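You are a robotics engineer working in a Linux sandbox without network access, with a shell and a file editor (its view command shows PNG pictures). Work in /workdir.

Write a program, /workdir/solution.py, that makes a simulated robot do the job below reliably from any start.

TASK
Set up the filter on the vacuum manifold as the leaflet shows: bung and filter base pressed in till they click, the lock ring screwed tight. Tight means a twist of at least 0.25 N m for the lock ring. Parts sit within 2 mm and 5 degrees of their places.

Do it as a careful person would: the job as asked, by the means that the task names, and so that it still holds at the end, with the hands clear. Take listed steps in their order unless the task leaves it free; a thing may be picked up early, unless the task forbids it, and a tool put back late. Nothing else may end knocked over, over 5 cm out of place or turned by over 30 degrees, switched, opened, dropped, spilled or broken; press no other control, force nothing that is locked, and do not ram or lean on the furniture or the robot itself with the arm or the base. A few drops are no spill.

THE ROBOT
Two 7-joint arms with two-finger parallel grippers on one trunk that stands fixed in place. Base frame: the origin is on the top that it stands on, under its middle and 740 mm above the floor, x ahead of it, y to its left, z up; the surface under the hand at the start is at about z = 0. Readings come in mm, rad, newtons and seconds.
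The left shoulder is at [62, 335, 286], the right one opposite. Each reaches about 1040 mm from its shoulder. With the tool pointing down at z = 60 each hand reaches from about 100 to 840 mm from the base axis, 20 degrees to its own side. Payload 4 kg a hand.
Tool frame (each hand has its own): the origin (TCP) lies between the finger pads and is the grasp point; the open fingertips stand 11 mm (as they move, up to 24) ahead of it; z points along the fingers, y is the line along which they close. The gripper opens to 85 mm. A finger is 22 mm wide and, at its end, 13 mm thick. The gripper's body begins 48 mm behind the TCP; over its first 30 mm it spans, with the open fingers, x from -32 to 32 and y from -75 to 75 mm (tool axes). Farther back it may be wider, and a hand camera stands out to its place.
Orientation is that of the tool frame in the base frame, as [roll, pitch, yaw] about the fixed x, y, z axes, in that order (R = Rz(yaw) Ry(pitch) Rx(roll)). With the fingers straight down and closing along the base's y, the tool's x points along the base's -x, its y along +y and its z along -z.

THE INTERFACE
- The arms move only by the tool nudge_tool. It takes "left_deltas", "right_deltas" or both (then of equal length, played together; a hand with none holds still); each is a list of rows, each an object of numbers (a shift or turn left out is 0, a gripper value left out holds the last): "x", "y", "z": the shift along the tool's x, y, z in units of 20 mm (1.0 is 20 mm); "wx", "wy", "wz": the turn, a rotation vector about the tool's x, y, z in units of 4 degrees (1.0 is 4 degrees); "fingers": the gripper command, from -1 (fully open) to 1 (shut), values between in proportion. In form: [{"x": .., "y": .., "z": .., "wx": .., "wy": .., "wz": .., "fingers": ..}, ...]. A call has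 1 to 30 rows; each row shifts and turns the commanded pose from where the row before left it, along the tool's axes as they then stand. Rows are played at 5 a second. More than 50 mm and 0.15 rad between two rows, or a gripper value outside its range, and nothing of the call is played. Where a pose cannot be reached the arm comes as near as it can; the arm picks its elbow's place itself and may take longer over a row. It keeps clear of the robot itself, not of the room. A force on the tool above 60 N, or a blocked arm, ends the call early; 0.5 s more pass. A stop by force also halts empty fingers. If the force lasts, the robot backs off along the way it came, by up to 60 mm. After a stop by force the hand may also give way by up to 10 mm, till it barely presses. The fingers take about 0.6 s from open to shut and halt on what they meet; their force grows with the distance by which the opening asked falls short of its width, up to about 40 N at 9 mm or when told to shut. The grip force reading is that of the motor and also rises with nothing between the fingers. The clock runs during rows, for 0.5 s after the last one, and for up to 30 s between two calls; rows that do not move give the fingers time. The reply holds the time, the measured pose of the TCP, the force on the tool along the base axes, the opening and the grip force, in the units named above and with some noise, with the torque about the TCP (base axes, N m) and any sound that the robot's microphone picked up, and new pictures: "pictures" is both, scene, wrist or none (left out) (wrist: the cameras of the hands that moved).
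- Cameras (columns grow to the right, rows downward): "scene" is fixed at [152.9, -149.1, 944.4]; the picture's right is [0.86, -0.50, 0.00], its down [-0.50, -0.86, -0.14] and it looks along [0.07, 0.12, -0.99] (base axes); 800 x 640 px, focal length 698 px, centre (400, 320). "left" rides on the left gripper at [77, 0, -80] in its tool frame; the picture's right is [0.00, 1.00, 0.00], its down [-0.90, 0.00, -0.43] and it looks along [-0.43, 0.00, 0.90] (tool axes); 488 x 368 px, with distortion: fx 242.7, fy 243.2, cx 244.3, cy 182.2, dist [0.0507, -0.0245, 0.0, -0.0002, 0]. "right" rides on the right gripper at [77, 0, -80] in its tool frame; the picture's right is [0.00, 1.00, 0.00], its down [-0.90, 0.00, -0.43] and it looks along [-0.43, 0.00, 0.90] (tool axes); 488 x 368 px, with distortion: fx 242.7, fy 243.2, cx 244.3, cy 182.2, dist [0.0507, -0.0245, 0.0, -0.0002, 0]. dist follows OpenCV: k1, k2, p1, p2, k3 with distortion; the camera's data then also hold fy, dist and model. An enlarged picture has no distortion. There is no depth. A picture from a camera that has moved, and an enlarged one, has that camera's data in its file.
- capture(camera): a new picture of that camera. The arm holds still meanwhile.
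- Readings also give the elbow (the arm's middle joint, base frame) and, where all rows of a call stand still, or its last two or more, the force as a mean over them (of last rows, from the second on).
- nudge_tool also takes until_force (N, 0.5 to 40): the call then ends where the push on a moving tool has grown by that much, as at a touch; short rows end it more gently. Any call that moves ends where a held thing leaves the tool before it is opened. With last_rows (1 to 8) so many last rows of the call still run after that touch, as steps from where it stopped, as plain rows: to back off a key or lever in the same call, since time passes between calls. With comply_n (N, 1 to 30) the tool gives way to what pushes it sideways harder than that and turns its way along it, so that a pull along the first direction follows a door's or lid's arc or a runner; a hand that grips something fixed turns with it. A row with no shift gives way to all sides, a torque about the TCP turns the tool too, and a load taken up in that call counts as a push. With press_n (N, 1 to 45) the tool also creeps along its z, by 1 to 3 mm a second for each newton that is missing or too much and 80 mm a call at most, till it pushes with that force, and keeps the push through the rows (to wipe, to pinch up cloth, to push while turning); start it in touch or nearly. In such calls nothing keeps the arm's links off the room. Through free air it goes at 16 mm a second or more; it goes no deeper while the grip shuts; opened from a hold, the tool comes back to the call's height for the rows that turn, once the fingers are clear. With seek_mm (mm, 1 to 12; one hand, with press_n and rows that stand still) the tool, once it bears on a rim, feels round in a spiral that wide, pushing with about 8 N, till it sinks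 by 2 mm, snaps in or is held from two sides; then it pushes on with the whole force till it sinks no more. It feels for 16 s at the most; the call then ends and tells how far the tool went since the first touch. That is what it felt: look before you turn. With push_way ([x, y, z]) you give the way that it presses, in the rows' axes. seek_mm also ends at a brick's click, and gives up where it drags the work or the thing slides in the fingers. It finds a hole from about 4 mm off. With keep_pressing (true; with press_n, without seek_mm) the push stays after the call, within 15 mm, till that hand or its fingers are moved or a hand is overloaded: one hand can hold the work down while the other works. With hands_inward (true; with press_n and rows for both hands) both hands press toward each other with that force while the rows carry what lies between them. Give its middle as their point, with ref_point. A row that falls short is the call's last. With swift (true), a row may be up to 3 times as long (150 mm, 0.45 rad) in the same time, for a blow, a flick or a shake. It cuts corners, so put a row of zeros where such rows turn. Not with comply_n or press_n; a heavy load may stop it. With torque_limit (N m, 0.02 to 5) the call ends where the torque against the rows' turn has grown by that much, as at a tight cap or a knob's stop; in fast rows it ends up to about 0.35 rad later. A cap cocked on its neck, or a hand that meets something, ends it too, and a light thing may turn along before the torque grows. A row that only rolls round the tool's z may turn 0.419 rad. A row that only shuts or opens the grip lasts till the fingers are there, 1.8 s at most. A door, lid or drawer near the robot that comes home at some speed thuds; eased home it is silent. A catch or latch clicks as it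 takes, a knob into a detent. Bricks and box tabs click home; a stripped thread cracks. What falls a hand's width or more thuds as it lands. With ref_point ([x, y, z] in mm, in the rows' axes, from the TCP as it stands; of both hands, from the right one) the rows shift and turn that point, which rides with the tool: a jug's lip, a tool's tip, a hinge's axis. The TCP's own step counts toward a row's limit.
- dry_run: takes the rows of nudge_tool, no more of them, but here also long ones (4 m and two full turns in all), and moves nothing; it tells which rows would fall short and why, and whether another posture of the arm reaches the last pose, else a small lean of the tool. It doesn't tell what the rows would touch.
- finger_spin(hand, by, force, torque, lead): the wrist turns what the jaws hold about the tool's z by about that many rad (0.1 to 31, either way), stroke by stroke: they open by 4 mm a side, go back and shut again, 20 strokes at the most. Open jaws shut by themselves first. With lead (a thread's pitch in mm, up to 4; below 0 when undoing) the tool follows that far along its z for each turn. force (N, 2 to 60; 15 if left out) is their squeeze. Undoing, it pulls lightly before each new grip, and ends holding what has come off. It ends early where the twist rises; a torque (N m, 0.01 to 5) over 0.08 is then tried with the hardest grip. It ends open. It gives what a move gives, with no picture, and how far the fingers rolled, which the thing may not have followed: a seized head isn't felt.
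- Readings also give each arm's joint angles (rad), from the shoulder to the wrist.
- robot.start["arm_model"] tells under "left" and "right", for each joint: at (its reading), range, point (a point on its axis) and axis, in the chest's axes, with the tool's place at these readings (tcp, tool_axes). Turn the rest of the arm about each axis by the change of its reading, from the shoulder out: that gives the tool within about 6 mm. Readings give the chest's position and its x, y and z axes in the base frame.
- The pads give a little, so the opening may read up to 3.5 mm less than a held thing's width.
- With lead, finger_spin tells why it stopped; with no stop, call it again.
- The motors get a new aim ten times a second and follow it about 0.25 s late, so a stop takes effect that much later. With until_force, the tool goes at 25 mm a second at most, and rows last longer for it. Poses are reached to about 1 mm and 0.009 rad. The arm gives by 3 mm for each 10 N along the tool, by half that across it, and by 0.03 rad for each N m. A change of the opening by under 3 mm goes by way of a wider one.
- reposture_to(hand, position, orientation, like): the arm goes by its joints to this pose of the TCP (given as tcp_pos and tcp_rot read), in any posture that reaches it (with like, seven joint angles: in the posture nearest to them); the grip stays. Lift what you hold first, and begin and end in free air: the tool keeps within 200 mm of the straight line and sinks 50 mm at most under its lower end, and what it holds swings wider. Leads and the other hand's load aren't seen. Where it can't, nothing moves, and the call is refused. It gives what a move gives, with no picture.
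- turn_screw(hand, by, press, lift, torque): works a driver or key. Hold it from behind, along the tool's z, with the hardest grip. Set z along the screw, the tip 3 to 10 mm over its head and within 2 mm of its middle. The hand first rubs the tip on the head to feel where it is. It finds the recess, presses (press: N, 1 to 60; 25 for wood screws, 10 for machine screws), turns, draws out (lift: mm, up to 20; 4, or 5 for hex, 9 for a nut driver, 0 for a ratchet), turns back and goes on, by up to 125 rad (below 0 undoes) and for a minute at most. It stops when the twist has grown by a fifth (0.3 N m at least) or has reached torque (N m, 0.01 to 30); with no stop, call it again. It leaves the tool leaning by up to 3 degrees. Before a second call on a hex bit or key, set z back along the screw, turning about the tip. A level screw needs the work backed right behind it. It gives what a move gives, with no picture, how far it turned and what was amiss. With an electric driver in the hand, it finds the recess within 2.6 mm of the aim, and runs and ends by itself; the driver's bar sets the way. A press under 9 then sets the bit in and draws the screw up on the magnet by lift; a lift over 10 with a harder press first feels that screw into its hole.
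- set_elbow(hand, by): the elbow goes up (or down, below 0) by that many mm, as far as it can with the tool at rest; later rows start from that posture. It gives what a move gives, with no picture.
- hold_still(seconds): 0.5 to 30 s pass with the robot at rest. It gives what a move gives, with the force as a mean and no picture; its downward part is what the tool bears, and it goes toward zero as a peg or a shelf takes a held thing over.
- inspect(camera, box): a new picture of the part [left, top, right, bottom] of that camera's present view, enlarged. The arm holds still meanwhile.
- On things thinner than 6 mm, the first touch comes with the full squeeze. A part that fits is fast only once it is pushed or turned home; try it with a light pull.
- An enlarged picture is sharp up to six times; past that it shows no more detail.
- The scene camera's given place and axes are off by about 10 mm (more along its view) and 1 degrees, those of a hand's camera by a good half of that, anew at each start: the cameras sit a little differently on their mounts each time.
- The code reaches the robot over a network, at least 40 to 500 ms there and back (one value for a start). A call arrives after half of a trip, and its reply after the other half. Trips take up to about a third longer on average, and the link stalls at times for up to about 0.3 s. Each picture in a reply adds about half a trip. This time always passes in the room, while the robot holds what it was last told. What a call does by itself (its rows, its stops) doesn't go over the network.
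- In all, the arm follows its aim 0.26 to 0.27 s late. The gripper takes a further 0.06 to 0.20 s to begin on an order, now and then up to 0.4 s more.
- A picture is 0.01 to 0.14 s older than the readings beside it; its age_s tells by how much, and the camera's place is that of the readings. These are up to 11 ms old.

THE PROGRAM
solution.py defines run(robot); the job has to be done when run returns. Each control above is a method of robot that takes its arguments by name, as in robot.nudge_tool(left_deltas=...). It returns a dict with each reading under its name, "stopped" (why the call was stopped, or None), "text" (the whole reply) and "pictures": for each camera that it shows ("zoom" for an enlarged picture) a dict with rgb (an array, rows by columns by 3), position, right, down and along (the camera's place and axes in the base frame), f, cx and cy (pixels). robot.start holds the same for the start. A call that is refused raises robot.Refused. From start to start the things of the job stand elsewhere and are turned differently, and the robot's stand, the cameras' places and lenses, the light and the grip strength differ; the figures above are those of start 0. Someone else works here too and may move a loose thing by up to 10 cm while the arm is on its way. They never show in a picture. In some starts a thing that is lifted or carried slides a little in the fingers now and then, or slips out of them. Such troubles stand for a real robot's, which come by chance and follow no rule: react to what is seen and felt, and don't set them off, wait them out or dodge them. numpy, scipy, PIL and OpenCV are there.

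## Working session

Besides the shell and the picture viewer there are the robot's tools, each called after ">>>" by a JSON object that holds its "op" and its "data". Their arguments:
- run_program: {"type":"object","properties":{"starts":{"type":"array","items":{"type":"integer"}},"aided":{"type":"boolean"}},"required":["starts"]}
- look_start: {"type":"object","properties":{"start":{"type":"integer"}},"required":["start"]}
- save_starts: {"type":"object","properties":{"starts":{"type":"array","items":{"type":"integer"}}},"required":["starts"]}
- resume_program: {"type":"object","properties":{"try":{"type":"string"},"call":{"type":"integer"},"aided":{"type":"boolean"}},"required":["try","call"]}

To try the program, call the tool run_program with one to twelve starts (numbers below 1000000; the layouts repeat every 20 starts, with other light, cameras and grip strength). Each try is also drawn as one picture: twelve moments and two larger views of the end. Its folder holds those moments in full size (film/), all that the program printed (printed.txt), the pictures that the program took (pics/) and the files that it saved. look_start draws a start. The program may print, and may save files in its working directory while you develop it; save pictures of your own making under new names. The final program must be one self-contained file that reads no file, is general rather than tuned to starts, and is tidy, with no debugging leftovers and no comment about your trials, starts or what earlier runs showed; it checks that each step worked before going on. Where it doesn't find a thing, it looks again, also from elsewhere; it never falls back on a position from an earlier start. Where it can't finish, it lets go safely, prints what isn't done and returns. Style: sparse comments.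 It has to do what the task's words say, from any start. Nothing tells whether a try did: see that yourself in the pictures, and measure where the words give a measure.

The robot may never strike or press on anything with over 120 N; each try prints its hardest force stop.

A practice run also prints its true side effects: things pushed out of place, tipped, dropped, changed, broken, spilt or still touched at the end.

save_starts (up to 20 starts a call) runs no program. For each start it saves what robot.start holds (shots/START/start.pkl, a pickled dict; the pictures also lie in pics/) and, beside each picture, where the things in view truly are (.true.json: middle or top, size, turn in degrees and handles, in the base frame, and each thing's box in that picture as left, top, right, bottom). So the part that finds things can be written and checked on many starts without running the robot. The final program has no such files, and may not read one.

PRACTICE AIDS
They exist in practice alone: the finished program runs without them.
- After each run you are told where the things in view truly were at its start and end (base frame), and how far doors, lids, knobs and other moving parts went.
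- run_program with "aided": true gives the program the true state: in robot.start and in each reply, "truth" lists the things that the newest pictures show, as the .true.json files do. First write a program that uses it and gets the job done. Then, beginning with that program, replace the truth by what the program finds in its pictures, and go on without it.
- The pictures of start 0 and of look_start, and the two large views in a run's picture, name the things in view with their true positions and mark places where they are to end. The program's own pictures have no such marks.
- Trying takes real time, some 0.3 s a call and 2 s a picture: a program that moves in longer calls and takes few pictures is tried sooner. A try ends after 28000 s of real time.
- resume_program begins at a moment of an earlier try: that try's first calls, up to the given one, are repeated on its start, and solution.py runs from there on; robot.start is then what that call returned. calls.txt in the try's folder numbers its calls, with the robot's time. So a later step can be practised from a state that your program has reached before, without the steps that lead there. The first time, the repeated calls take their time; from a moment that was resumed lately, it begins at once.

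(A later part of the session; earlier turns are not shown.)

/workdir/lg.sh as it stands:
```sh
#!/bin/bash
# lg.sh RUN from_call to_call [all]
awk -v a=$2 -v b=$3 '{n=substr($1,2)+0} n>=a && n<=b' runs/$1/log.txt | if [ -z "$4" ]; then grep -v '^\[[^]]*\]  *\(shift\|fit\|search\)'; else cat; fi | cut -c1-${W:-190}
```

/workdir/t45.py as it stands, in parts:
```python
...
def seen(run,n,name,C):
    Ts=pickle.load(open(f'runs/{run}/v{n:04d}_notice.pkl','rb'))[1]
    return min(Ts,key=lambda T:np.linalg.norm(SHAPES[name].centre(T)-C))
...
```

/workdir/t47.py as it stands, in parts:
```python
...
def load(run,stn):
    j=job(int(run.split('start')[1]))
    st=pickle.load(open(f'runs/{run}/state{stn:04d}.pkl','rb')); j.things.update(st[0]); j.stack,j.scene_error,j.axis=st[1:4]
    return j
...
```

```bash
cd /workdir; cp -r src tmp/src_052; grep -c leant runs/052_*/log.txt | tr '\n' ' '; echo; grep -h "ELBOW\|raise_elbow" runs/052_*/log.txt | grep -v "^.*elbow off" | cut -c1-220 | head -40; W=200 ./lg.sh 052_start172 62 135
```

```text
runs/052_start161/log.txt:0 runs/052_start165/log.txt:0 runs/052_start166/log.txt:0 runs/052_start168/log.txt:0 runs/052_start172/log.txt:0 runs/052_start173/log.txt:0 runs/052_start174/log.txt:0 runs/052_start176/log.txt:0 runs/052_start178/log.txt:0 runs/052_start179/log.txt:0 runs/052_start185/log.txt:0 runs/052_start193/log.txt:0 
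[354 883s cpu172]    raise_elbow left 46 [343.1 637.5 345.5] -> [339.  630.1 390.2] [-0.8   1.44 -1.48  2.14  0.75  0.62  0.93] [-0.79  1.34 -1.38  2.14  0.55  0.54  1.14]
[279 795s cpu343]    raise_elbow right 13 [ 328.9 -243.5  596.1] -> [ 328.9 -243.5  596.1] [ 0.34  0.74 -0.24  1.84 -0.94  0.99  2.41] [ 0.34  0.74 -0.24  1.84 -0.94  0.99  2.41]
[285 808s cpu343]    raise_elbow right 9 [ 329.8 -246.9  600.1] -> [ 316.  -214.8  598.3] [ 0.31  0.74 -0.28  1.84 -0.91  0.97  2.39] [ 0.44  0.72 -0.09  1.84 -1.01  1.06  2.46]
[311 867s cpu344]    raise_elbow right 13 [ 328.3 -244.   596.5] -> [ 328.3 -244.   596.5] [ 0.33  0.74 -0.24  1.85 -0.94  0.98  2.42] [ 0.33  0.74 -0.24  1.85 -0.94  0.98  2.42]
[317 880s cpu344]    raise_elbow right 11 [ 332.8 -250.1  598.3] -> [ 311.  -210.2  601.2] [ 0.31  0.74 -0.28  1.85 -0.92  0.96  2.4 ] [ 0.47  0.72 -0.04  1.85 -1.04  1.08  2.49]
[358 971s cpu344]    raise_elbow right 16 [ 334.8 -245.   593.2] -> [ 330.7 -240.8  594.6] [ 0.31  0.75 -0.28  1.84 -0.92  0.96  2.4 ] [ 0.34  0.74 -0.23  1.84 -0.94  0.99  2.42]
[364 983s cpu344]    raise_elbow right 14 [ 332.3 -245.7  594.6] -> [ 332.9 -247.5  595.8] [ 0.32  0.75 -0.27  1.84 -0.92  0.96  2.4 ] [ 0.32  0.75 -0.27  1.84 -0.92  0.96  2.4 ]
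[370 995s cpu344]    raise_elbow right 16 [ 337.5 -253.9  593.2] -> [ 335.4 -245.5  593.9] [ 0.28  0.76 -0.32  1.84 -0.89  0.94  2.38] [ 0.32  0.75 -0.26  1.84 -0.93  0.97  2.41]
[376 1008s cpu344]    raise_elbow right 16 [ 337.2 -251.4  593.5] -> [ 329.7 -238.9  596.7] [ 0.3   0.76 -0.29  1.84 -0.9   0.95  2.38] [ 0.34  0.75 -0.24  1.85 -0.93  0.98  2.41]
[382 1020s cpu344]    raise_elbow right 15 [ 337.6 -247.3  594.3] -> [ 335.3 -244.6  591.6] [ 0.31  0.76 -0.28  1.84 -0.92  0.96  2.4 ] [ 0.31  0.76 -0.28  1.84 -0.92  0.96  2.4 ]
[388 1032s cpu344]    raise_elbow right 17 [ 342.1 -255.5  592. ] -> [ 338.2 -250.   594.9] [ 0.27  0.77 -0.35  1.84 -0.87  0.93  2.36] [ 0.3   0.76 -0.29  1.84 -0.9   0.95  2.39]
[394 1045s cpu344]    raise_elbow right 19 [ 333.5 -245.6  590. ] -> [ 317.7 -216.1  596.5] [ 0.31  0.76 -0.29  1.84 -0.9   0.95  2.39] [ 0.43  0.73 -0.1   1.84 -1.    1.04  2.46]
[287 760s cpu194]    raise_elbow left 10 [324.5 286.5 612.3] -> [324.5 286.5 612.3] [ 0.2   0.69 -0.21  2.25 -1.3   0.93  2.85] [ 0.2   0.69 -0.21  2.25 -1.3   0.93  2.85]
[293 772s cpu194]    raise_elbow left 13 [322.3 284.2 610. ] -> [324.7 287.6 612.2] [ 0.19  0.69 -0.22  2.25 -1.29  0.92  2.85] [ 0.19  0.69 -0.22  2.24 -1.29  0.92  2.85]
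[299 784s cpu194]    raise_elbow left 10 [323.1 292.5 612.5] -> [321.8 290.1 612. ] [ 0.17  0.69 -0.25  2.25 -1.3   0.89  2.85] [ 0.17  0.69 -0.25  2.25 -1.3   0.89  2.85]
[305 795s cpu195]    raise_elbow left 14 [328.4 292.7 609.1] -> [328.4 292.7 609.1] [ 0.16  0.7  -0.26  2.25 -1.3   0.89  2.86] [ 0.16  0.7  -0.26  2.25 -1.3   0.89  2.86]
[311 807s cpu195]    raise_elbow left 13 [328.7 296.9 609.5] -> [328.7 296.9 609.5] [ 0.15  0.7  -0.27  2.25 -1.29  0.89  2.85] [ 0.15  0.7  -0.27  2.25 -1.29  0.89  2.85]
[317 819s cpu195]    raise_elbow left 12 [326.3 295.6 610.4] -> [326.3 295.6 610.4] [ 0.15  0.7  -0.28  2.24 -1.28  0.88  2.83] [ 0.15  0.7  -0.28  2.24 -1.28  0.88  2.83]
[323 831s cpu195]    raise_elbow left 15 [328.  298.2 607.7] -> [321.4 286.1 614.4] [ 0.13  0.7  -0.3   2.24 -1.26  0.87  2.82] [ 0.19  0.69 -0.23  2.24 -1.28  0.91  2.83]
[329 843s cpu195]    raise_elbow left 13 [324.3 287.4 610. ] -> [324.3 287.4 610. ] [ 0.18  0.7  -0.24  2.24 -1.29  0.91  2.85] [ 0.18  0.7  -0.24  2.24 -1.29  0.91  2.85]
[335 855s cpu195]    raise_elbow left 13 [328.3 292.7 609.9] -> [328.3 292.7 609.9] [ 0.15  0.7  -0.26  2.24 -1.28  0.89  2.84] [ 0.15  0.7  -0.26  2.24 -1.28  0.89  2.84]
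[341 867s cpu195]    raise_elbow left 17 [327.3 294.7 605.8] -> [323.  284.  609.4] [ 0.15  0.7  -0.27  2.24 -1.28  0.88  2.85] [ 0.2   0.69 -0.21  2.25 -1.31  0.92  2.87]
[347 879s cpu195]    raise_elbow left 11 [325.5 283.4 612.1] -> [325.5 283.4 612.1] [ 0.19  0.69 -0.22  2.25 -1.3   0.91  2.86] [ 0.19  0.69 -0.22  2.25 -1.3   0.91  2.86]
[353 890s cpu195]    raise_elbow left 14 [322.4 285.5 609.1] -> [322.4 285.5 609.1] [ 0.18  0.69 -0.23  2.25 -1.29  0.91  2.85] [ 0.18  0.69 -0.23  2.25 -1.29  0.91  2.85]
[359 904s cpu195]    raise_elbow left 15 [324.6 288.2 607.7] -> [324.6 281.3 609.3] [ 0.18  0.7  -0.24  2.24 -1.28  0.91  2.85] [ 0.21  0.7  -0.19  2.24 -1.29  0.94  2.85]
[380 946s cpu195]    raise_elbow left 17 [326.3 289.2 606.1] -> [322.5 272.3 609.7] [ 0.18  0.7  -0.23  2.25 -1.31  0.91  2.87] [ 0.24  0.69 -0.15  2.25 -1.32  0.95  2.88]
[102 346s cpu146]    ELBOW off by 76 [345.1 464.  566.8] [-0.43  0.85 -0.73  1.87 -0.51  1.05  2.26] rehearsed [-0.21  0.74 -0.38  1.88 -0.73  1.19  2.48] least q2 0.22
[414 1249s cpu611]    raise_elbow left 25 [371.1 430.1 556.2] -> [354.9 384.3 580.7] [-0.28  0.89 -0.79  2.11 -1.03  0.51  2.5 ] [-0.16  0.8  -0.59  2.11 -1.19  0.66  2.63]
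[33 152s cpu81]    ELBOW off by 289 [-18.5 -40.2 580.5] [-1.35 -0.78 -2.06  1.22 -0.67  1.5  -0.02] rehearsed [ 0.85  0.78 -1.01  1.21  0.64  1.47 -0.98] least q2 0.01
[34 154s cpu81]    raise_elbow right 80 [-18.5 -40.2 580.5] -> [ 57.8 -82.7 627.8] [-1.35 -0.78 -2.06  1.22 -0.67  1.5  -0.02] [-1.64 -0.62 -2.71  1.24 -0.25  1.34 -0.3 ]
[345 805s cpu180]    raise_elbow left 8 [324.5 314.9 615.7] -> [324.7 313.8 614.3] [ 0.08  0.68 -0.1   2.23 -1.22  1.01  2.84] [ 0.08  0.68 -0.1   2.23 -1.22  1.01  2.84]
[351 818s cpu180]    raise_elbow left 11 [324.  315.6 612.3] -> [324.  315.6 612.3] [ 0.07  0.68 -0.12  2.22 -1.22  1.    2.84] [ 0.07  0.68 -0.12  2.22 -1.22  1.    2.84]
[357 829s cpu180]    raise_elbow left 9 [323.6 316.9 614.3] -> [323.4 315.7 613.4] [ 0.07  0.68 -0.12  2.22 -1.2   1.    2.83] [ 0.07  0.68 -0.12  2.22 -1.2   1.    2.83]
[363 840s cpu180]    raise_elbow left 12 [325.3 317.3 611.7] -> [325.3 317.3 611.7] [ 0.06  0.69 -0.12  2.23 -1.21  1.    2.85] [ 0.06  0.69 -0.12  2.23 -1.21  1.    2.85]
[369 851s cpu180]    raise_elbow left 14 [325.4 318.3 609.2] -> [325.4 318.3 609.2] [ 0.06  0.69 -0.14  2.23 -1.22  0.99  2.86] [ 0.06  0.69 -0.14  2.23 -1.22  0.99  2.86]
[375 864s cpu181]    raise_elbow left 11 [328.5 322.4 611.9] -> [328.5 322.4 611.9] [ 0.04  0.69 -0.15  2.23 -1.21  0.98  2.85] [ 0.04  0.69 -0.15  2.23 -1.21  0.98  2.85]
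[381 875s cpu181]    raise_elbow left 10 [324.6 324.5 613. ] -> [324.6 324.5 613. ] [ 0.04  0.68 -0.15  2.22 -1.2   0.98  2.84] [ 0.04  0.68 -0.15  2.22 -1.2   0.98  2.84]
[387 886s cpu181]    raise_elbow left 13 [329.  325.8 610.5] -> [329.  325.8 610.5] [ 0.04  0.69 -0.16  2.23 -1.21  0.97  2.84] [ 0.04  0.69 -0.16  2.23 -1.21  0.97  2.84]
[393 897s cpu181]    raise_elbow left 13 [327.5 327.7 610.4] -> [327.5 327.7 610.4] [ 0.03  0.69 -0.17  2.22 -1.2   0.97  2.85] [ 0.03  0.69 -0.17  2.22 -1.2   0.97  2.85]
[399 908s cpu181]    raise_elbow left 14 [330.7 328.6 609.6] -> [329.6 325.2 611.2] [ 0.03  0.7  -0.18  2.22 -1.2   0.97  2.84] [ 0.03  0.7  -0.18  2.22 -1.2   0.97  2.84]
[62 198s cpu76]   fingers left 46 -> 46.2 0.1 at [350.2 -28.9  89.8] F [-0.16 -0.83  0.81] 0.0s
[63 200s cpu76] === step; stack ['bung'] ['snap']
[63 200s cpu78]   plan left [400. 540. 410.] h-30 t0 way [410] from q [ 0.96  0.54  0.11  1.72 -0.08  0.87  0.74] 1.3s
[65 207s cpu84]   noticed ['stand', 'base', 'disc', 'funnel', 'ring']
[65 207s cpu84] take base
[65 207s cpu89]   plan left [173. -47. 120.] h-45 t-0 way [120] from q [ 0.03  0.24  0.8   1.31 -0.16  1.67  1.26] 4.9s
[65 207s cpu91]   plan left [173. -47. 250.] h-45 t0 way [414, 250] from q [ 0.03  0.24  0.8   1.31 -0.16  1.67  1.26] 1.9s
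[67 226s cpu94]   noticed ['base']
[67 226s cpu96]   plan left [171. -47. 120.] h-45 t-0 way [120] from q [ 1.05  0.29 -0.29  1.73  0.09  1.14 -0.59] 2.1s
[74 244s cpu97]   fingers left 0 -> 46.4 29.1 at [171.6 -46.5  74.6] F [-0.07 -0.01  0.11] 0.0s
[76 248s cpu97] put_on left
[76 248s cpu98]   plan left [349. -30. 196.] h-30 t-0 way [196, 196] from q [ 1.07  0.46 -0.27  1.94  0.16  0.77 -0.64] 1.4s
[77 252s cpu98]    ! ['heard: thud', 'stopped in row 9 (left hand): the held thing left the tool; the commanded pose is now the measured one']
[78 254s cpu98]   fingers left 58 -> 59.0 0.2 at [348.6 -27.2 197.3] F [ 0.05 -0.17 -0.25] 0.0s
[78 254s cpu98] FAILED in put_on the base slipped out of the fingers
[78 254s cpu98] === step; stack ['bung'] ['snap', 'thud']
[78 254s cpu99]   plan left [400. 540. 410.] h0 t0 way [410] from q [ 0.77  0.47 -0.17  1.63  0.09  1.05 -0.44] 1.2s
[80 260s cpu126]   noticed ['stand', 'base', 'disc', 'funnel', 'ring']
[80 260s cpu128]   plan left [393. -42. 124.] h-15 t0 way [124] from q [-0.24  0.21  0.42  1.31 -0.09  1.64  0.65] 2.3s
[82 295s cpu129]   sits bung True [0.08 0.25 0.69] tilt 0.4 3.0s
[82 295s cpu130]   plan left [400. 540. 410.] h0 t0 way [410] from q [ 0.81  0.64 -0.05  1.58  0.04  0.92 -0.61] 1.1s
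[83 303s cpu130] take base
[83 303s cpu131]   plan right [249. 336.  95.] h7 t0 way [95] from q [-1.3   0.41 -1.2   1.27  0.38  1.71  0.19] 1.2s
[83 303s cpu133]   plan right [275. 256. 250.] h-60 t0 way [409, 250] from q [-1.3   0.41 -1.2   1.27  0.38  1.71  0.19] 2.3s
[86 314s cpu135]   noticed ['base']
[86 314s cpu136]   plan right [247. 339.  95.] h7 t0 way [95] from q [ 0.98  0.92 -0.76  0.77  0.58  1.61 -2.52] 0.6s
[93 331s cpu136]   fingers right 0 -> 46.9 28.4 at [247.9 339.6  39.5] F [-0.13 -0.29  0.  ] 0.0s
[95 334s cpu136] put_down right
[96 334s cpu139]   gauge base foot [-56.17   0.    16.27] -> [-56.32   0.05  16.72] turned 0.1
[96 334s cpu387]   plan right [188. -41. 130.] h68 t-0 way [130, 130, 130] from q [ 1.11  1.25 -0.85  0.57  0.8   1.49 -1.4 ] 3.2s
[99 377s cpu387]    ! ["stopped in row 12 (right hand): the force on the tool changed by as much as was asked; the commanded pose now lies on the row's line, as far along as "]
[101 381s cpu387]   sink push 3.7 at [186.8 -38.6  39.5] over 5.6 F [ 0.75 -0.6   2.73] foot-axis [-184.79  -60.52   22.89] 0.0s
[101 381s cpu387] let_go right
[103 384s cpu387]   fingers right 59 -> 59.5 0.0 at [186.6 -38.5  37.2] F [-0.04 -0.24  1.18] 0.0s
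[104 386s cpu387] === step; stack ['bung'] ['snap', 'thud']
[104 386s cpu389]   plan right [ 400. -540.  410.] h0 t0 way [410, 'J', 410] from q [ 0.32  0.8  -1.25  2.2   0.99  0.92 -1.01] 1.9s
[108 396s cpu395]   noticed ['stand', 'base', 'disc', 'funnel', 'ring']
[108 396s cpu395] take base
[108 396s cpu399]   plan right [194. -33.  95.] h67 t-30 way [95] from q [-1.07  0.28 -0.72  1.28  0.18  1.66  0.38] 3.7s
[108 396s cpu400]   plan right [183. -58. 250.] h60 t0 way [250] from q [-1.07  0.28 -0.72  1.28  0.18  1.66  0.38] 1.5s
[110 413s cpu402]   noticed ['base', 'ring']
[110 413s cpu404]   plan right [192. -34.  95.] h67 t-30 way [270, 'J', 95] from q [-0.83 -0.57 -1.36  1.98 -0.57  1.33  0.7 ] 1.5s
[112 418s cpu404] REFUSED reposture_to it found no way there; nothing moved
[112 418s cpu406]   plan right [192. -34.  95.] h67 t-30 way [271, 'J', 95] from q [-0.81 -0.55 -1.33  1.93 -0.54  1.39  0.68] 1.6s
[114 422s cpu406] REFUSED reposture_to it found no way there; nothing moved
[114 422s cpu407]   plan right [192. -34.  95.] h67 t-30 way [271, 'J', 95] from q [-0.81 -0.55 -1.33  1.93 -0.54  1.39  0.68] 1.6s
[123 442s cpu408]   fingers right 0 -> 46.2 28.8 at [191.7 -34.   36.2] F [ 0.09 -0.04  0.11] 0.0s
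[125 446s cpu408] put_on right
[125 446s cpu410]   plan right [355. -42. 186.] h113 t60 way [340, 340, 186] from q [ 0.68  0.89 -0.79  1.71  0.47  1.33 -0.49] 1.8s
[129 457s cpu410]   gauge base foot [-47.7    0.    42.94] -> [-47.7   -0.01  43.15] turned 0.2
[135 469s cpu410]    ! ["stopped in row 8 (right hand): the force on the tool changed by as much as was asked; the commanded pose now lies on the row's line, as far along as t"]
```

View /workdir/runs/052_start172/film.png

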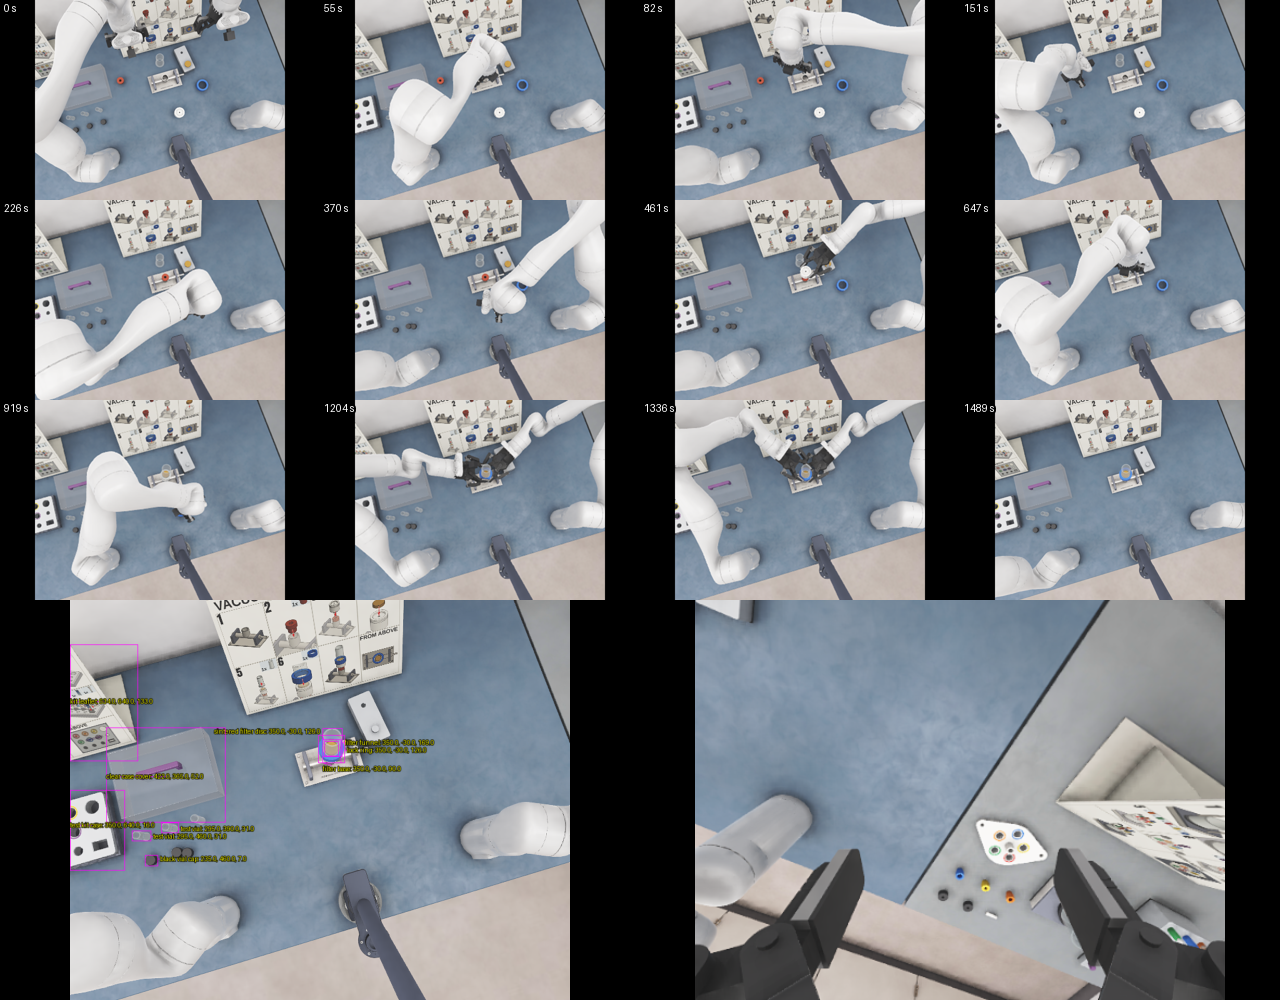

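```bash
cd /workdir && ls runs/052_start172/v00[6-9]* | tr '\n' ' '; python3 - <<'E'
import cv2,numpy as np
d='runs/052_start172/'
a=[cv2.resize(cv2.imread(d+f),(640,500)) for f in ('v0065_notice.jpg','v0080_notice.jpg','v0086_notice.jpg','v0108_notice.jpg')]
cv2.imwrite('tmp/a172.png',np.vstack([np.hstack(a[:2]),np.hstack(a[2:])]))
E
sed -n 75,79p runs/052_start172/calls.txt
```

```text
runs/052_start172/v0065_notice.jpg runs/052_start172/v0065_notice.pkl runs/052_start172/v0067_notice.jpg runs/052_start172/v0067_notice.pkl runs/052_start172/v0069_base.jpg runs/052_start172/v0069_base.pkl runs/052_start172/v0080_notice.jpg runs/052_start172/v0080_notice.pkl runs/052_start172/v0082_bung.jpg runs/052_start172/v0082_bung.pkl runs/052_start172/v0086_notice.jpg runs/052_start172/v0086_notice.pkl runs/052_start172/v0088_base.jpg runs/052_start172/v0088_base.pkl runs/052_start172/v0096_base.jpg runs/052_start172/v0096_base.pkl 75 246.0 s nudge_tool
76 247.6 s nudge_tool
77 251.8 s nudge_tool
78 253.5 s nudge_tool
79 260.2 s nudge_tool
```

View /workdir/tmp/a172.png

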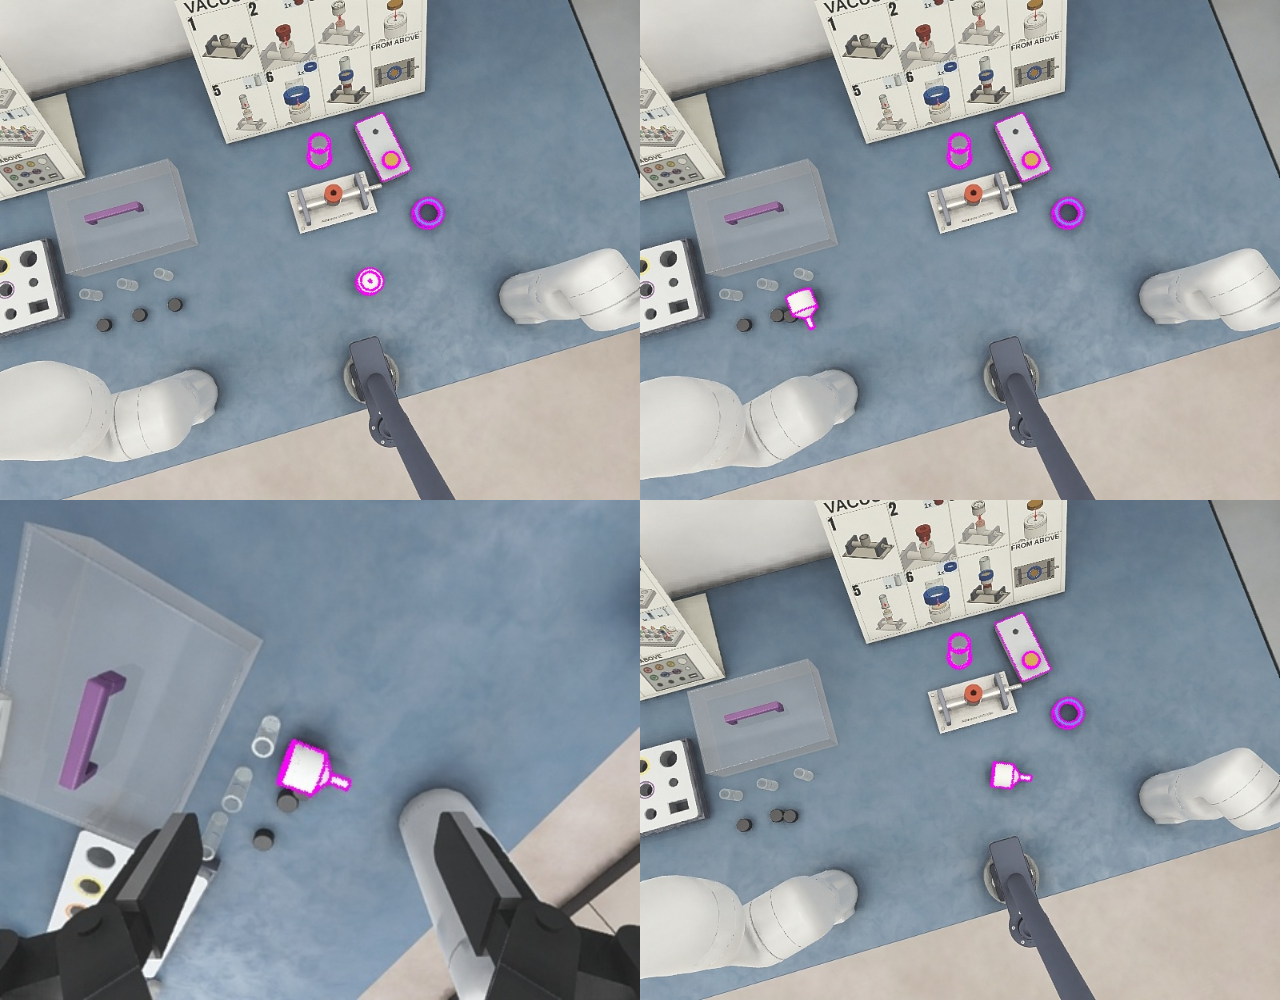

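```bash
cd /workdir && W=200 ./lg.sh 052_start172 215 345 | cut -c1-180; echo; W=260 ./lg.sh 052_start173 1 62 | grep -v "plan " | cut -c1-200
```

```text
[215 652s cpu451]   plan left [389. -53. 257.] h-30 t0 way [257, 257] from q [ 0.77  0.41 -0.18  1.51  0.08  1.21 -0.44] 1.3s
[217 655s cpu452]   sits funnel True [-0.47 -0.21  1.02] tilt 0.7 1.9s
[217 655s cpu452] === step; stack ['bung', 'base', 'disc', 'funnel'] ['snap', 'thud', 'snap', 'pop']
[217 655s cpu453]   plan left [400. 540. 410.] h0 t0 way [410, 410] from q [ 0.75  0.51 -0.17  1.35  0.09  1.29 -0.41] 1.1s
[219 663s cpu455]   noticed ['stand', 'ring']
[219 663s cpu455] take ring
[219 663s cpu460]   plan left [ 274. -202.   69.] h-30 t0 way [410, 270, 69] from q [-0.25  0.21  0.4   1.31 -0.08  1.65  0.64] 4.6s
[219 663s cpu462]   plan left [ 274. -202.  250.] h-30 t0 way [410, 250] from q [-0.25  0.21  0.4   1.31 -0.08  1.65  0.64] 1.7s
[221 679s cpu464]   noticed ['stand', 'ring']
[221 679s cpu466]   plan left [ 272. -204.   69.] h-30 t0 way [69] from q [ 1.04  0.7  -0.31  1.06  0.2   1.41 -0.79] 2.1s
[223 686s cpu470] FAILED in take the ring isn't where it seemed to be
[223 686s cpu470] === step; stack ['bung', 'base', 'disc', 'funnel'] ['snap', 'thud', 'snap', 'pop']
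[223 686s cpu473]   plan left [400. 330. 410.] h0 t0 way [410, 410] from q [ 1.05  0.88 -0.26  1.32  0.24  0.97 -0.83] 3.0s
[225 699s cpu475]   noticed ['stand', 'ring']
[225 699s cpu476]   plan left [395. -30. 257.] h0 t0 way [257] from q [ 0.12  0.05  0.13  1.48 -0.01  1.61  0.01] 1.6s
[227 708s cpu477]   sits funnel True [-0.29 -0.37  1.36] tilt 0.5 2.3s
[227 708s cpu478]   plan left [400. 540. 410.] h0 t0 way [410, 410] from q [ 0.72  0.48 -0.16  1.39  0.07  1.27 -0.88] 1.1s
[228 715s cpu478] take ring
[228 715s cpu482]   plan left [ 216. -205.   69.] h-30 t0 way [410, 69] from q [-0.28  0.21  0.34  1.3  -0.07  1.64  0.62] 4.2s
[228 715s cpu484]   plan left [ 216. -205.  250.] h-30 t0 way [410, 250] from q [-0.28  0.21  0.34  1.3  -0.07  1.64  0.62] 2.0s
[230 728s cpu486]   noticed ['ring']
[230 728s cpu488]   plan left [ 214. -208.   69.] h-30 t-0 way [69] from q [ 1.05  0.68 -0.48  1.14  0.3   1.39 -0.96] 1.9s
[237 744s cpu489]   fingers left 0 -> 56.5 28.5 at [ 216.  -206.9   35.4] F [ 0.04 -0.06 -0.04] 0.0s
[239 748s cpu489] put_on left
[239 748s cpu491]   plan left [350. -30. 285.] h0 t0 way [285, 285] from q [ 1.05  0.85 -0.43  1.36  0.36  1.01 -1.02] 2.2s
[240 754s cpu491]    ! ['stopped in row 14 (left hand): the held thing left the tool; the commanded pose is now the measured one']
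[241 756s cpu491]   fingers left 68 -> 68.3 0.0 at [352.3 -29.  285.4] F [0.18 0.   0.32] 0.0s
[241 756s cpu492]   plan left [395. -30. 258.] h0 t0 way [258] from q [ 0.63  0.41 -0.38  1.44  0.15  1.31 -1.02] 1.1s
[243 758s cpu494]   plan left [372. -69. 258.] h-60 t0 way [259, 258] from q [ 0.6   0.5  -0.36  1.39  0.18  1.29 -0.97] 1.5s
[245 764s cpu497]   plan left [327. -69. 258.] h-120 t0 way [258, 258] from q [ 0.56  0.58 -0.59  1.32  0.32  1.33 -0.1 ] 1.8s
[247 771s cpu498]   sits ring False [0. 0. 0.] tilt 0.0 6.8s
[247 771s cpu498] FAILED in put_on the ring doesn't sit right
[247 771s cpu498] === step; stack ['bung', 'base', 'disc', 'funnel'] ['snap', 'thud', 'snap', 'pop']
[247 771s cpu499]   plan left [400. 540. 410.] h-30 t0 way [410, 410] from q [ 0.48  0.6  -0.88  1.42  0.47  1.34  0.72] 0.9s
[249 779s cpu520]   noticed ['stand', 'ring']
[249 779s cpu520] take ring
[249 779s cpu523]   plan left [366.  -8. 282.] h-125 t45 way [282] from q [-0.78  0.22 -0.29  1.28  0.06  1.64  1.02] 2.7s
[249 779s cpu525]   plan left [357. -20. 364.] h-120 t0 way [410, 364] from q [-0.78  0.22 -0.29  1.28  0.06  1.64  1.02] 2.3s
[251 811s cpu530]   noticed ['stand', 'ring']
[251 811s cpu531]   plan left [366.  -7. 282.] h-124 t45 way [361, 282] from q [ 0.34  0.47 -0.91  1.24  0.37  1.59  0.92] 1.5s
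[258 834s cpu535]   fingers left 0 -> 57.0 29.0 at [367.1  -6.4 218.4] F [-0.09  0.    0.23] 0.0s
[260 838s cpu535] put_down left
[261 838s cpu537]   gauge ring foot [ 3.23 -0.   31.47] -> [ 3.84 -0.4  30.71] turned 0.6
[261 838s cpu584]   plan left [179. -60. 121.] h-154 t-10 way [301, 121] from q [-0.32  0.76 -1.21  1.57 -0.09  1.13  1.48] 2.8s
[264 879s cpu584]    ! ["stopped in row 10 (left hand): the force on the tool changed by as much as was asked; the commanded pose now lies on the row's line, as far along as t"]
[266 882s cpu584]    ! ["stopped in row 2 (left hand): the force on the tool changed by as much as was asked; the commanded pose now lies on the row's line, as far along as th"]
[267 884s cpu584]   sink push 3.0 at [179.  -61.8  32. ] over 7.1 F [0.86 0.14 2.6 ] foot-axis [-169.51  -31.43    1.08] 0.0s
[267 884s cpu584] let_go left
[269 887s cpu584]   fingers left 69 -> 70.0 0.0 at [179.4 -60.6  30.8] F [ 0.24 -0.4   0.99] 0.0s
[270 888s cpu584] === step; stack ['bung', 'base', 'disc', 'funnel'] ['snap', 'thud', 'snap', 'pop']
[270 888s cpu585]   plan left [400. 540. 410.] h-30 t0 way [410, 410] from q [ 0.94  0.71 -0.68  1.9   0.78  0.89  0.62] 1.0s
[272 896s cpu588]   noticed ['stand', 'ring']
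[272 896s cpu588] take ring
[272 896s cpu591]   plan left [183. -60.  69.] h-45 t0 way [415, 69] from q [-0.41  0.2   0.18  1.29 -0.04  1.66  1.12] 3.1s
[272 896s cpu593]   plan left [183. -60. 250.] h-75 t0 way [415, 250] from q [-0.41  0.2   0.18  1.29 -0.04  1.66  1.12] 2.2s
[274 910s cpu594]   noticed ['ring']
[274 910s cpu596]   plan left [180. -60.  69.] h-75 t-0 way [69] from q [ 0.69  0.41 -0.81  1.69  0.33  1.18 -0.28] 1.6s
[281 926s cpu597]   fingers left 0 -> 57.7 28.6 at [180.8 -62.   36. ] F [-0.13  0.11 -0.11] 0.0s
[283 929s cpu597] put_on left
[283 929s cpu599]   plan left [350. -31. 285.] h-45 t-0 way [285, 285] from q [ 0.82  0.65 -0.66  1.92  0.55  0.78 -0.48] 2.0s
[286 936s cpu599]   gauge ring foot [-0.58 -0.   34.97] -> [-0.73 -0.42 34.93] turned 0.1
[303 979s cpu600]   sink push 0.1 at [351.  -30.1 166.1] over -0.8 F [-0.1  -0.1  -0.23] foot-axis [  0.84   0.76 131.17] 0.1s
[303 979s cpu600] let_go left
[305 982s cpu600]   fingers left 69 -> 69.1 0.1 at [351.  -30.1 166. ] F [ 0.13 -0.09  0.22] 0.0s
[306 983s cpu602]   plan left [389. -53. 258.] h-30 t0 way [258] from q [ 0.5   0.52 -0.61  1.58  0.32  1.14 -0.39] 1.9s
[308 987s cpu602]   sits ring True [-0.15 -0.26  1.25] tilt 0.3 2.7s
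[308 987s cpu602] === step; stack ['bung', 'base', 'disc', 'funnel', 'ring'] ['snap', 'thud', 'snap', 'pop']
[308 987s cpu603]   plan left [400. 540. 410.] h-30 t0 way [410, 410] from q [ 0.55  0.56 -0.53  1.34  0.28  1.32 -0.56] 0.8s
[309 995s cpu603] tighten
[309 995s cpu606]   plan right [ 386. -103.  113.] h116 t72 way [412, 'J', 113] from q [-1.35  0.43 -1.27  1.28  0.41  1.72  0.16] 2.4s
[317 1018s cpu606]   fingers right 0 -> 46.8 29.0 at [354.4 -40.2  90. ] F [0.07 0.05 0.16] 0.0s
[317 1018s cpu610]   plan left [368.  41. 184.] h-104 t58 way [410, 270, 184] from q [-0.61  0.2  -0.08  1.3   0.02  1.64  1.06] 4.6s
[322 1038s cpu610] screw left
[323 1040s cpu610]    elbow off [-4.6  6.5  4.1] -> [-4.6  6.5  4.1] tool moved [0. 0. 0.]
[325 1042s cpu610]   fingers left 53 -> 56.2 8.5 at [352.3 -20.  151.7] F [-0.24 -0.15  0.19] 0.0s
[326 1047s cpu611]    twist -0.01 [ 0.03 -0.05  0.  ] [0.11 0.02 0.01] [358. -24. 152.] h-140 t58 [ 0.5  3.  -0.1] [-0.2  0.1  0.5]
[327 1048s cpu611]   fingers left 66 -> 66.5 0.0 at [357.8 -24.  151.6] F [ 0.    0.81 -0.1 ] 0.0s
[328 1051s cpu611]    elbow off [-7.8  0.7  3.9] -> [-7.8  0.7  3.9] tool moved [0. 0. 0.]
[330 1053s cpu611]   fingers left 53 -> 57.7 11.1 at [352.  -20.3 150.7] F [-0.26  0.04  0.1 ] 0.0s
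[331 1058s cpu611]    twist 0.04 [-0.07 -0.11  0.06] [ 0.01 -0.15 -0.03] [357. -23. 151.] h-140 t58 [ 2.9 -0.6  0.3] [-1.8  1.1  1. ]
[332 1059s cpu611]   fingers left 66 -> 65.9 0.1 at [356.9 -22.8 150.6] F [ 0.91 -0.39 -0.32] 0.0s
[333 1062s cpu611]    elbow off [-7.6  4.4  5.5] -> [-7.6  4.4  5.5] tool moved [0. 0. 0.]
[335 1065s cpu611]   fingers left 53 -> 57.4 9.7 at [352.  -19.6 150.6] F [-0.17  0.2   0.31] 0.0s
[336 1069s cpu611]    twist 0.01 [0.01 0.04 0.02] [0.07 0.01 0.01] [358. -24. 150.] h-140 t58 [0.4 2.5 2.9] [-0.1  0.3  0.2]
[337 1071s cpu611]   fingers left 66 -> 66.8 0.1 at [357.5 -24.4 149.1] F [-0.08  0.14  0.34] 0.0s
[338 1074s cpu611]    elbow off [-5.2  8.9  3.1] -> [-5.2  8.9  3.1] tool moved [0. 0. 0.]
[340 1076s cpu611]   fingers left 53 -> 57.2 11.1 at [352.4 -20.9 151.2] F [-0.7  -0.03  1.2 ] 0.0s
[341 1080s cpu611]    twist 0.01 [-0.12 -0.09  0.02] [0.   0.06 0.01] [357. -23. 151.] h-140 t58 [ 1.2 -1.9  1.1] [-0.8  1.  -0.5]
[342 1082s cpu611]   fingers left 66 -> 65.9 0.1 at [356.2 -23.  150.6] F [ 0.12 -0.35  0.2 ] 0.0s
[343 1085s cpu611]    elbow off [-4.4  7.7  4.4] -> [-4.4  7.7  4.4] tool moved [0. 0. 0.]
[345 1088s cpu611]   fingers left 53 -> 57.2 11.5 at [352.3 -20.7 149.8] F [-1.01  0.15  0.72] 0.0s

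[1 0s cpu11]   noticed ['leaflet', 'manifold']
[1 0s cpu11] === step; stack [] []
[3 21s cpu13] find_port
[4 21s cpu14]   noticed ['leaflet', 'manifold']
[6 28s cpu16]   noticed ['manifold']
[7 28s cpu18]   adjust_cameras [351.36  69.97  66.  ] miss [0.] [-0. -0.  0.] [0. 0. 0.] [0. 0. 0.] [0. 0. 0.] 0.0s
[9 35s cpu21]   adjust_cameras [350.55  69.63  66.  ] miss [0. 0.] [0.66 0.3  0.05] [-0.01  0.03  0.01] [0. 0. 0.] [0. 0. 0.] 0.1s
[11 40s cpu23]   adjust_cameras [350.71  70.08  66.  ] miss [0.   0.01 0.01] [-0.64  0.88 -2.59] [-0.09  0.18  0.21] [0. 0. 0.] [0. 0. 0.] 0.1s
[13 47s cpu26]   adjust_cameras [350.02  69.9   66.  ] miss [0.04 0.05 0.05 0.04] [-2.1  -0.69 -1.74] [-0.41  0.79 -0.36] [0. 0. 0.] [0. 0. 0.] 0.1s
[15 53s cpu28]   adjust_cameras [350.14  70.21  66.  ] miss [0.24 0.33 0.04 0.28 0.3 ] [-1.44  0.55 -0.93] [-0.14  0.56 -0.16] [0. 0. 0.] [0. 0. 0.] 0.2s
[17 58s cpu31]   adjust_cameras [350.36  70.2   66.  ] miss [0.02 0.16 0.04 0.79 0.25 0.2 ] [-0.8  -0.18 -2.77] [-0.38  0.33 -0.1 ] [0. 0. 0.] [0. 0. 0.] 0.2s
[22 79s cpu38]   adjust_cameras [350.37  70.2   66.  ] miss [0.02 0.16 0.04 0.79 0.26 0.2  0.  ] [-0.8  -0.17 -2.77] [-0.38  0.33 -0.1 ] [-0.15  3.41  0.79] [-0.15 -0.01  0.03] 0.2s
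[30 100s cpu47]   adjust_cameras [350.38  70.2   66.  ] miss [0.02 0.16 0.04 0.8  0.27 0.18 0.02 0.02] [-0.79 -0.16 -2.75] [-0.37  0.33 -0.09] [ -2.76   6.64 -14.96] [-0.16 -0.23  0.45] 0.4s
[30 100s cpu47] FAILED in find_port the right hand doesn't see the port well
[30 100s cpu47] === step; stack [] []
[31 110s cpu49] find_port
[32 110s cpu56]   noticed ['leaflet', 'manifold']
[34 122s cpu58]   noticed ['manifold']
[35 122s cpu60]   adjust_cameras [350.94  68.93  66.  ] miss [0.] [-0. -0. -0.] [0. 0. 0.] [0. 0. 0.] [0. 0. 0.] 0.0s
[37 128s cpu63]   adjust_cameras [351.21  70.2   66.  ] miss [0.03 0.03] [ 0.    0.67 -1.33] [-0.15  0.09 -0.61] [0. 0. 0.] [0. 0. 0.] 0.1s
[39 133s cpu66]   adjust_cameras [348.33  71.93  66.  ] miss [0.04 0.04 0.02] [ 0.    0.67 -1.26] [-0.57  0.6  -0.37] [0. 0. 0.] [0. 0. 0.] 0.2s
[41 138s cpu69]   adjust_cameras [348.92  72.51  66.  ] miss [0.07 0.07 0.08 0.08] [-0.48  1.13 -1.43] [-0.59  0.55 -0.35] [0. 0. 0.] [0. 0. 0.] 0.1s
[43 145s cpu72]   adjust_cameras [349.97  69.78  66.  ] miss [0.07 0.06 0.08 0.08 0.  ] [-1.19 -1.4  -2.61] [-0.58  0.55 -0.35] [0. 0. 0.] [0. 0. 0.] 0.1s
[45 150s cpu75]   adjust_cameras [349.92  69.72  66.  ] miss [0.14 0.09 0.1  0.06 0.05 0.04] [-0.95 -1.24 -2.55] [-0.52  0.5  -0.28] [0. 0. 0.] [0. 0. 0.] 0.2s
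[48 165s cpu80]   adjust_cameras [349.92  69.72  66.  ] miss [0.15 0.09 0.1  0.06 0.04 0.04 0.  ] [-0.95 -1.24 -2.55] [-0.52  0.5  -0.28] [-2.96  2.74  0.67] [-0.13 -0.13 -0.03] 0.4s
[50 172s cpu83]   adjust_cameras [349.96  69.73  66.  ] miss [0.16 0.1  0.08 0.07 0.02 0.06 0.04 0.04] [-0.94 -1.27 -2.56] [-0.53  0.48 -0.26] [ -2.66   8.1  -17.95] [-0.02 -0.31  0.48] 0.4s
[52 179s cpu86]   adjust_cameras [349.97  69.75  66.  ] miss [0.17 0.1  0.07 0.07 0.01 0.07 0.05 0.05 0.01] [-0.93 -1.29 -2.59] [-0.53  0.48 -0.25] [ -2.14   7.   -17.89] [-0.23 -0.42  0.53] 0.4s
[54 187s cpu90]   adjust_cameras [349.91  69.71  66.  ] miss [0.14 0.09 0.11 0.06 0.06 0.04 0.07 0.09 0.08 0.09] [-0.96 -1.23 -2.53] [-0.52  0.5  -0.28] [ -1.53   6.48 -18.5 ] [-0.37 -0.55  0.48] 0.4s
[56 194s cpu94]   adjust_cameras [349.88  69.76  66.  ] miss [0.15 0.08 0.09 0.07 0.08 0.06 0.07 0.08 0.1  0.11 0.07] [-0.96 -1.24 -2.63] [-0.53  0.51 -0.28] [ -1.4    7.06 -18.  ] [-0.22 -0.6   0.53]
[58 200s cpu98]   adjust_cameras [349.88  69.77  66.  ] miss [0.16 0.08 0.09 0.07 0.09 0.06 0.22 0.13 0.12 0.06 0.1  0.09] [-0.96 -1.25 -2.64] [-0.54  0.5  -0.28] [ -1.85   6.96 -17.8 ] [-0.26 -0.46  
[58 200s cpu98] === step; stack [] []
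[60 209s cpu118]   noticed ['stand', 'bung', 'base', 'disc', 'funnel', 'ring']
[60 209s cpu118] take bung
```

```bash
cd /workdir && W=200 ./lg.sh 052_start173 18 30 all | grep -v "plan \|adjust" | cut -c1-150; echo; grep -n "sits disc" runs/052_start173/log.txt; n=$(grep "FAILED in put_on" runs/052_start173/log.txt | head -1 | cut -d' ' -f1 | tr -d '['); W=170 ./lg.sh 052_start173 $((n-26)) $((n+22)) all | grep -v "   fit\|search" | cut -c1-170; grep -h adjust_cameras runs/05[02]*/log.txt | awk '{print}' | grep -o "\] \[[^]]*\] \[[^]]*\] \[[^]]*\] \[[^]]*\] [0-9.]*s$" | wc -l
```

```text
[20 72s cpu35]    search port 0.40 [355.92  71.61  29.  ] tilt 0 1.9s 
[20 72s cpu35]    fit port 0.39 [355.95  71.91  30.4 ] moved [0.02 0.29 1.4 ] tilt 0.0 
[22 79s cpu37]    search port 0.41 [351.4   67.65  25.  ] tilt 0 1.6s 
[22 79s cpu37]    fit port 0.68 [349.76  66.89  17.18] moved [-1.64 -0.76 -7.82] tilt 0.0 
[24 83s cpu40]    search port 0.34 [349.26  64.66  25.  ] tilt 0 1.7s 
[24 83s cpu40]    fit port 0.33 [349.07  65.04  23.98] moved [-0.19  0.37 -1.02] tilt 0.0 
[26 90s cpu42]    search port 0.39 [355.43  73.71  29.  ] tilt 0 1.6s 
[26 90s cpu42]    fit port 0.39 [355.43  73.65  28.91] moved [ 0.   -0.06 -0.09] tilt 0.0 
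[28 96s cpu45]    search port 0.35 [349.36  70.69  29.  ] tilt 0 1.5s 
[28 96s cpu45]    fit port 0.36 [349.89  70.4   27.88] moved [ 0.53 -0.29 -1.12] tilt 0.0 
[30 100s cpu47]    search port 0.44 [355.2   71.06  25.  ] tilt 0 1.6s 
[30 100s cpu47]    fit port 0.77 [355.57  69.24  17.13] moved [ 0.37 -1.82 -7.87] tilt 0.0 
[30 100s cpu47] FAILED in find_port the right hand doesn't see the port well
[30 100s cpu47] === step; stack [] []

282:[153 473s cpu215]   sits disc False [0. 0. 0.] tilt 0.0 4.6s
359:[187 550s cpu240]   sits disc True [-0.01 -0.11 -0.71] tilt 0.1 1.4s
[127 412s cpu196]      shift [-0.18  0.15 -0.7 ] -> [352.3  68.2 130.1] [-1.13  0.7   5.02] 
[128 414s cpu196]      shift [-0.33  0.17 -0.7 ] -> [352.3  68.3 130.1] [-0.22  0.26  6.63] 
[129 415s cpu196]      shift [-0.   0.  -0.7] -> [352.2  68.2 130.2] [0.11 1.21 9.01] 
[129 415s cpu196]   sink push 10.0 at [352.2  68.2 130.2] over 5.9 F [0.11 1.21 9.01] foot-axis [ 0.8  -0.43 55.38] 0.1s
[129 415s cpu196] let_go left
[130 416s cpu196]      shift [0.03 0.36 3.  ] -> [352.1  68.4 130.2] [ 0.52 -0.41  2.63] 
[131 418s cpu196]   fingers left 59 -> 58.9 0.0 at [351.5  68.9 129.1] F [ 0.29 -0.3   0.51] 0.0s
[132 420s cpu196] === step; stack ['bung', 'base'] ['snap', 'snap', 'pop']
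[132 420s cpu197]   plan left [400. 540. 410.] h-30 t0 way [410] from q [ 0.44  0.42 -0.38  1.83  0.17  0.98 -0.37] 0.7s
[134 425s cpu200]   noticed ['stand', 'disc', 'funnel', 'ring']
[134 425s cpu200] take disc
[134 425s cpu204]   plan right [ 350. -133.   94.] h15 t-0 way [94] from q [-0.4   0.2   0.21  1.3  -0.04  1.64  0.61] 3.7s
[134 425s cpu205]   plan right [ 350. -133.  250.] h15 t0 way [250] from q [-0.4   0.2   0.21  1.3  -0.04  1.64  0.61] 1.4s
[136 437s cpu207]   noticed ['stand', 'disc', 'ring']
[136 437s cpu209]   plan right [ 346. -136.   94.] h30 t-0 way [94] from q [ 0.31  0.19 -0.33  1.86  0.06  1.11 -0.4 ] 2.0s
[143 452s cpu210]   fingers right 0 -> 31.3 39.6 at [ 345.5 -137.    62.9] F [0.01 0.16 0.12] 0.0s
[145 456s cpu210] put_on right
[145 456s cpu211]   plan right [350.  69. 198.] h45 t-0 way [198, 198] from q [ 0.32  0.41 -0.34  2.1   0.2   0.67 -0.27] 1.3s
[146 460s cpu211]    ! ['stopped in row 11 (right hand): the held thing left the tool; the commanded pose is now the measured one']
[147 461s cpu211]   fingers right 43 -> 43.6 0.0 at [349.4  63.4 198.6] F [-0.44 -0.13 -0.09] 0.0s
[147 461s cpu212]   plan right [382. 102. 175.] h45 t0 way [175] from q [ 0.68  0.56 -0.41  1.51  0.24  1.12 -0.37] 0.7s
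[149 463s cpu213]   plan right [338. 113. 175.] h105 t0 way [175] from q [ 0.71  0.69 -0.39  1.35  0.27  1.15 -0.34] 1.0s
[151 468s cpu215]   plan right [306.  81. 175.] h165 t0 way [176, 175] from q [ 0.65  0.71 -0.65  1.42  0.45  1.16  0.47] 1.4s
[153 473s cpu215]   sits disc False [0. 0. 0.] tilt 0.0 4.6s
[153 473s cpu215] FAILED in put_on the disc doesn't sit right
[153 473s cpu215] === step; stack ['bung', 'base'] ['snap', 'snap', 'pop']
[153 473s cpu217]   plan right [ 400. -540.  410.] h30 t0 way [410, 410] from q [ 0.48  0.72 -0.94  1.58  0.62  1.16  1.33] 1.1s
[155 481s cpu221]   noticed ['stand', 'disc', 'funnel', 'ring']
[155 481s cpu221] take disc
[155 481s cpu225]   plan left [351.  51. 178.] h-45 t0 way [178] from q [-0.5   0.21  0.08  1.29 -0.01  1.65  1.1 ] 3.6s
[155 481s cpu226]   plan left [351.  51. 260.] h-45 t0 way [411, 260] from q [-0.5   0.21  0.08  1.29 -0.01  1.65  1.1 ] 1.3s
[157 496s cpu231]   noticed ['disc', 'funnel', 'ring']
[157 496s cpu233]   plan left [347.  48. 178.] h-45 t-0 way [178] from q [ 0.4   0.31 -0.48  1.68  0.16  1.19 -0.14] 1.8s
[164 514s cpu236]   fingers left 0 -> 31.1 39.5 at [348.1  48.9 150.3] F [2.32 0.67 8.71] 0.0s
[166 518s cpu236] put_on left
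[166 518s cpu237]   plan left [351.  69. 202.] h-45 t0 way [202] from q [ 0.43  0.34 -0.47  1.75  0.17  1.1  -0.16] 0.9s
[169 521s cpu239]   gauge disc foot [-1.6   0.   28.28] -> [-2.24  0.16 27.35] turned 8.2
[175 533s cpu239]      shift [ 0.    0.   -3.42] -> [348.8  71.7 154.8] [-0.16  0.37 -0.6 ] 
296
```

```bash
cd /workdir && cat > t52.py <<'E'
import glob,pickle,numpy as np
from scipy.spatial.transform import Rotation
np.set_printoptions(precision=1,suppress=True,linewidth=200)
E=[];seen=set();S=[]
for d in sorted(glob.glob('runs/04[5-9]_*')+glob.glob('runs/05[02]_*')):
    f=sorted(glob.glob(d+'/state*.pkl'))
    n=d.split('start')[1]
    if len(f)<3 or n in seen: continue
    seen.add(n); st=pickle.load(open(f[-1],'rb')); S.append(st[2])
    for a in st[6]: E.append(np.r_[a[1][:3,3],np.degrees(Rotation.from_matrix(a[1][:3,:3]).as_rotvec())])
E=np.array(E); print(len(E),E.mean(0),E.std(0),abs(E).max(0)); print(np.sort(E[:,2])); print(np.std(S,0),np.abs(S).max(0))
E
python3 t52.py
```

```text
118 [ 0.3  0.5 -0.  -0.1  0.1  0. ] [3.5 4.  6.9 0.3 0.4 0.3] [10.1 12.  20.7  0.8  1.2  0.9]
[-17.8 -15.7 -15.5 -14.1 -13.7 -12.9 -10.5  -9.9  -9.3  -9.1  -7.7  -7.6  -7.1  -7.   -7.   -6.9  -6.7  -6.7  -6.4  -6.4  -6.3  -6.1  -6.1  -6.   -5.9  -5.7  -5.6  -5.6  -5.3  -5.2  -5.1  -4.9  -4.7
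  -4.7  -4.6  -4.6  -4.5  -3.7  -3.2  -3.1  -3.   -2.8  -2.8  -2.6  -2.4  -2.1  -2.   -1.9  -1.8  -1.4  -1.2  -1.1  -0.8  -0.4  -0.4  -0.2  -0.1   0.1   0.1   0.1   0.3   0.6   0.7   0.7   0.7   1.
   1.1   1.4   1.4   2.    2.2   2.2   2.3   2.5   2.5   2.6   2.6   2.6   2.6   2.8   3.1   3.3   3.4   3.5   3.7   4.    4.2   4.2   4.2   4.4   4.5   4.8   4.8   5.    5.1   5.6   5.8   5.9   6.1
   6.3   6.3   6.4   7.    8.    8.1   9.    9.4   9.7   9.8  10.1  10.3  10.9  12.3  12.5  13.4  13.7  16.   20.7]
[12.1 10.4  0. ] [29.5 30.6  0. ]
```

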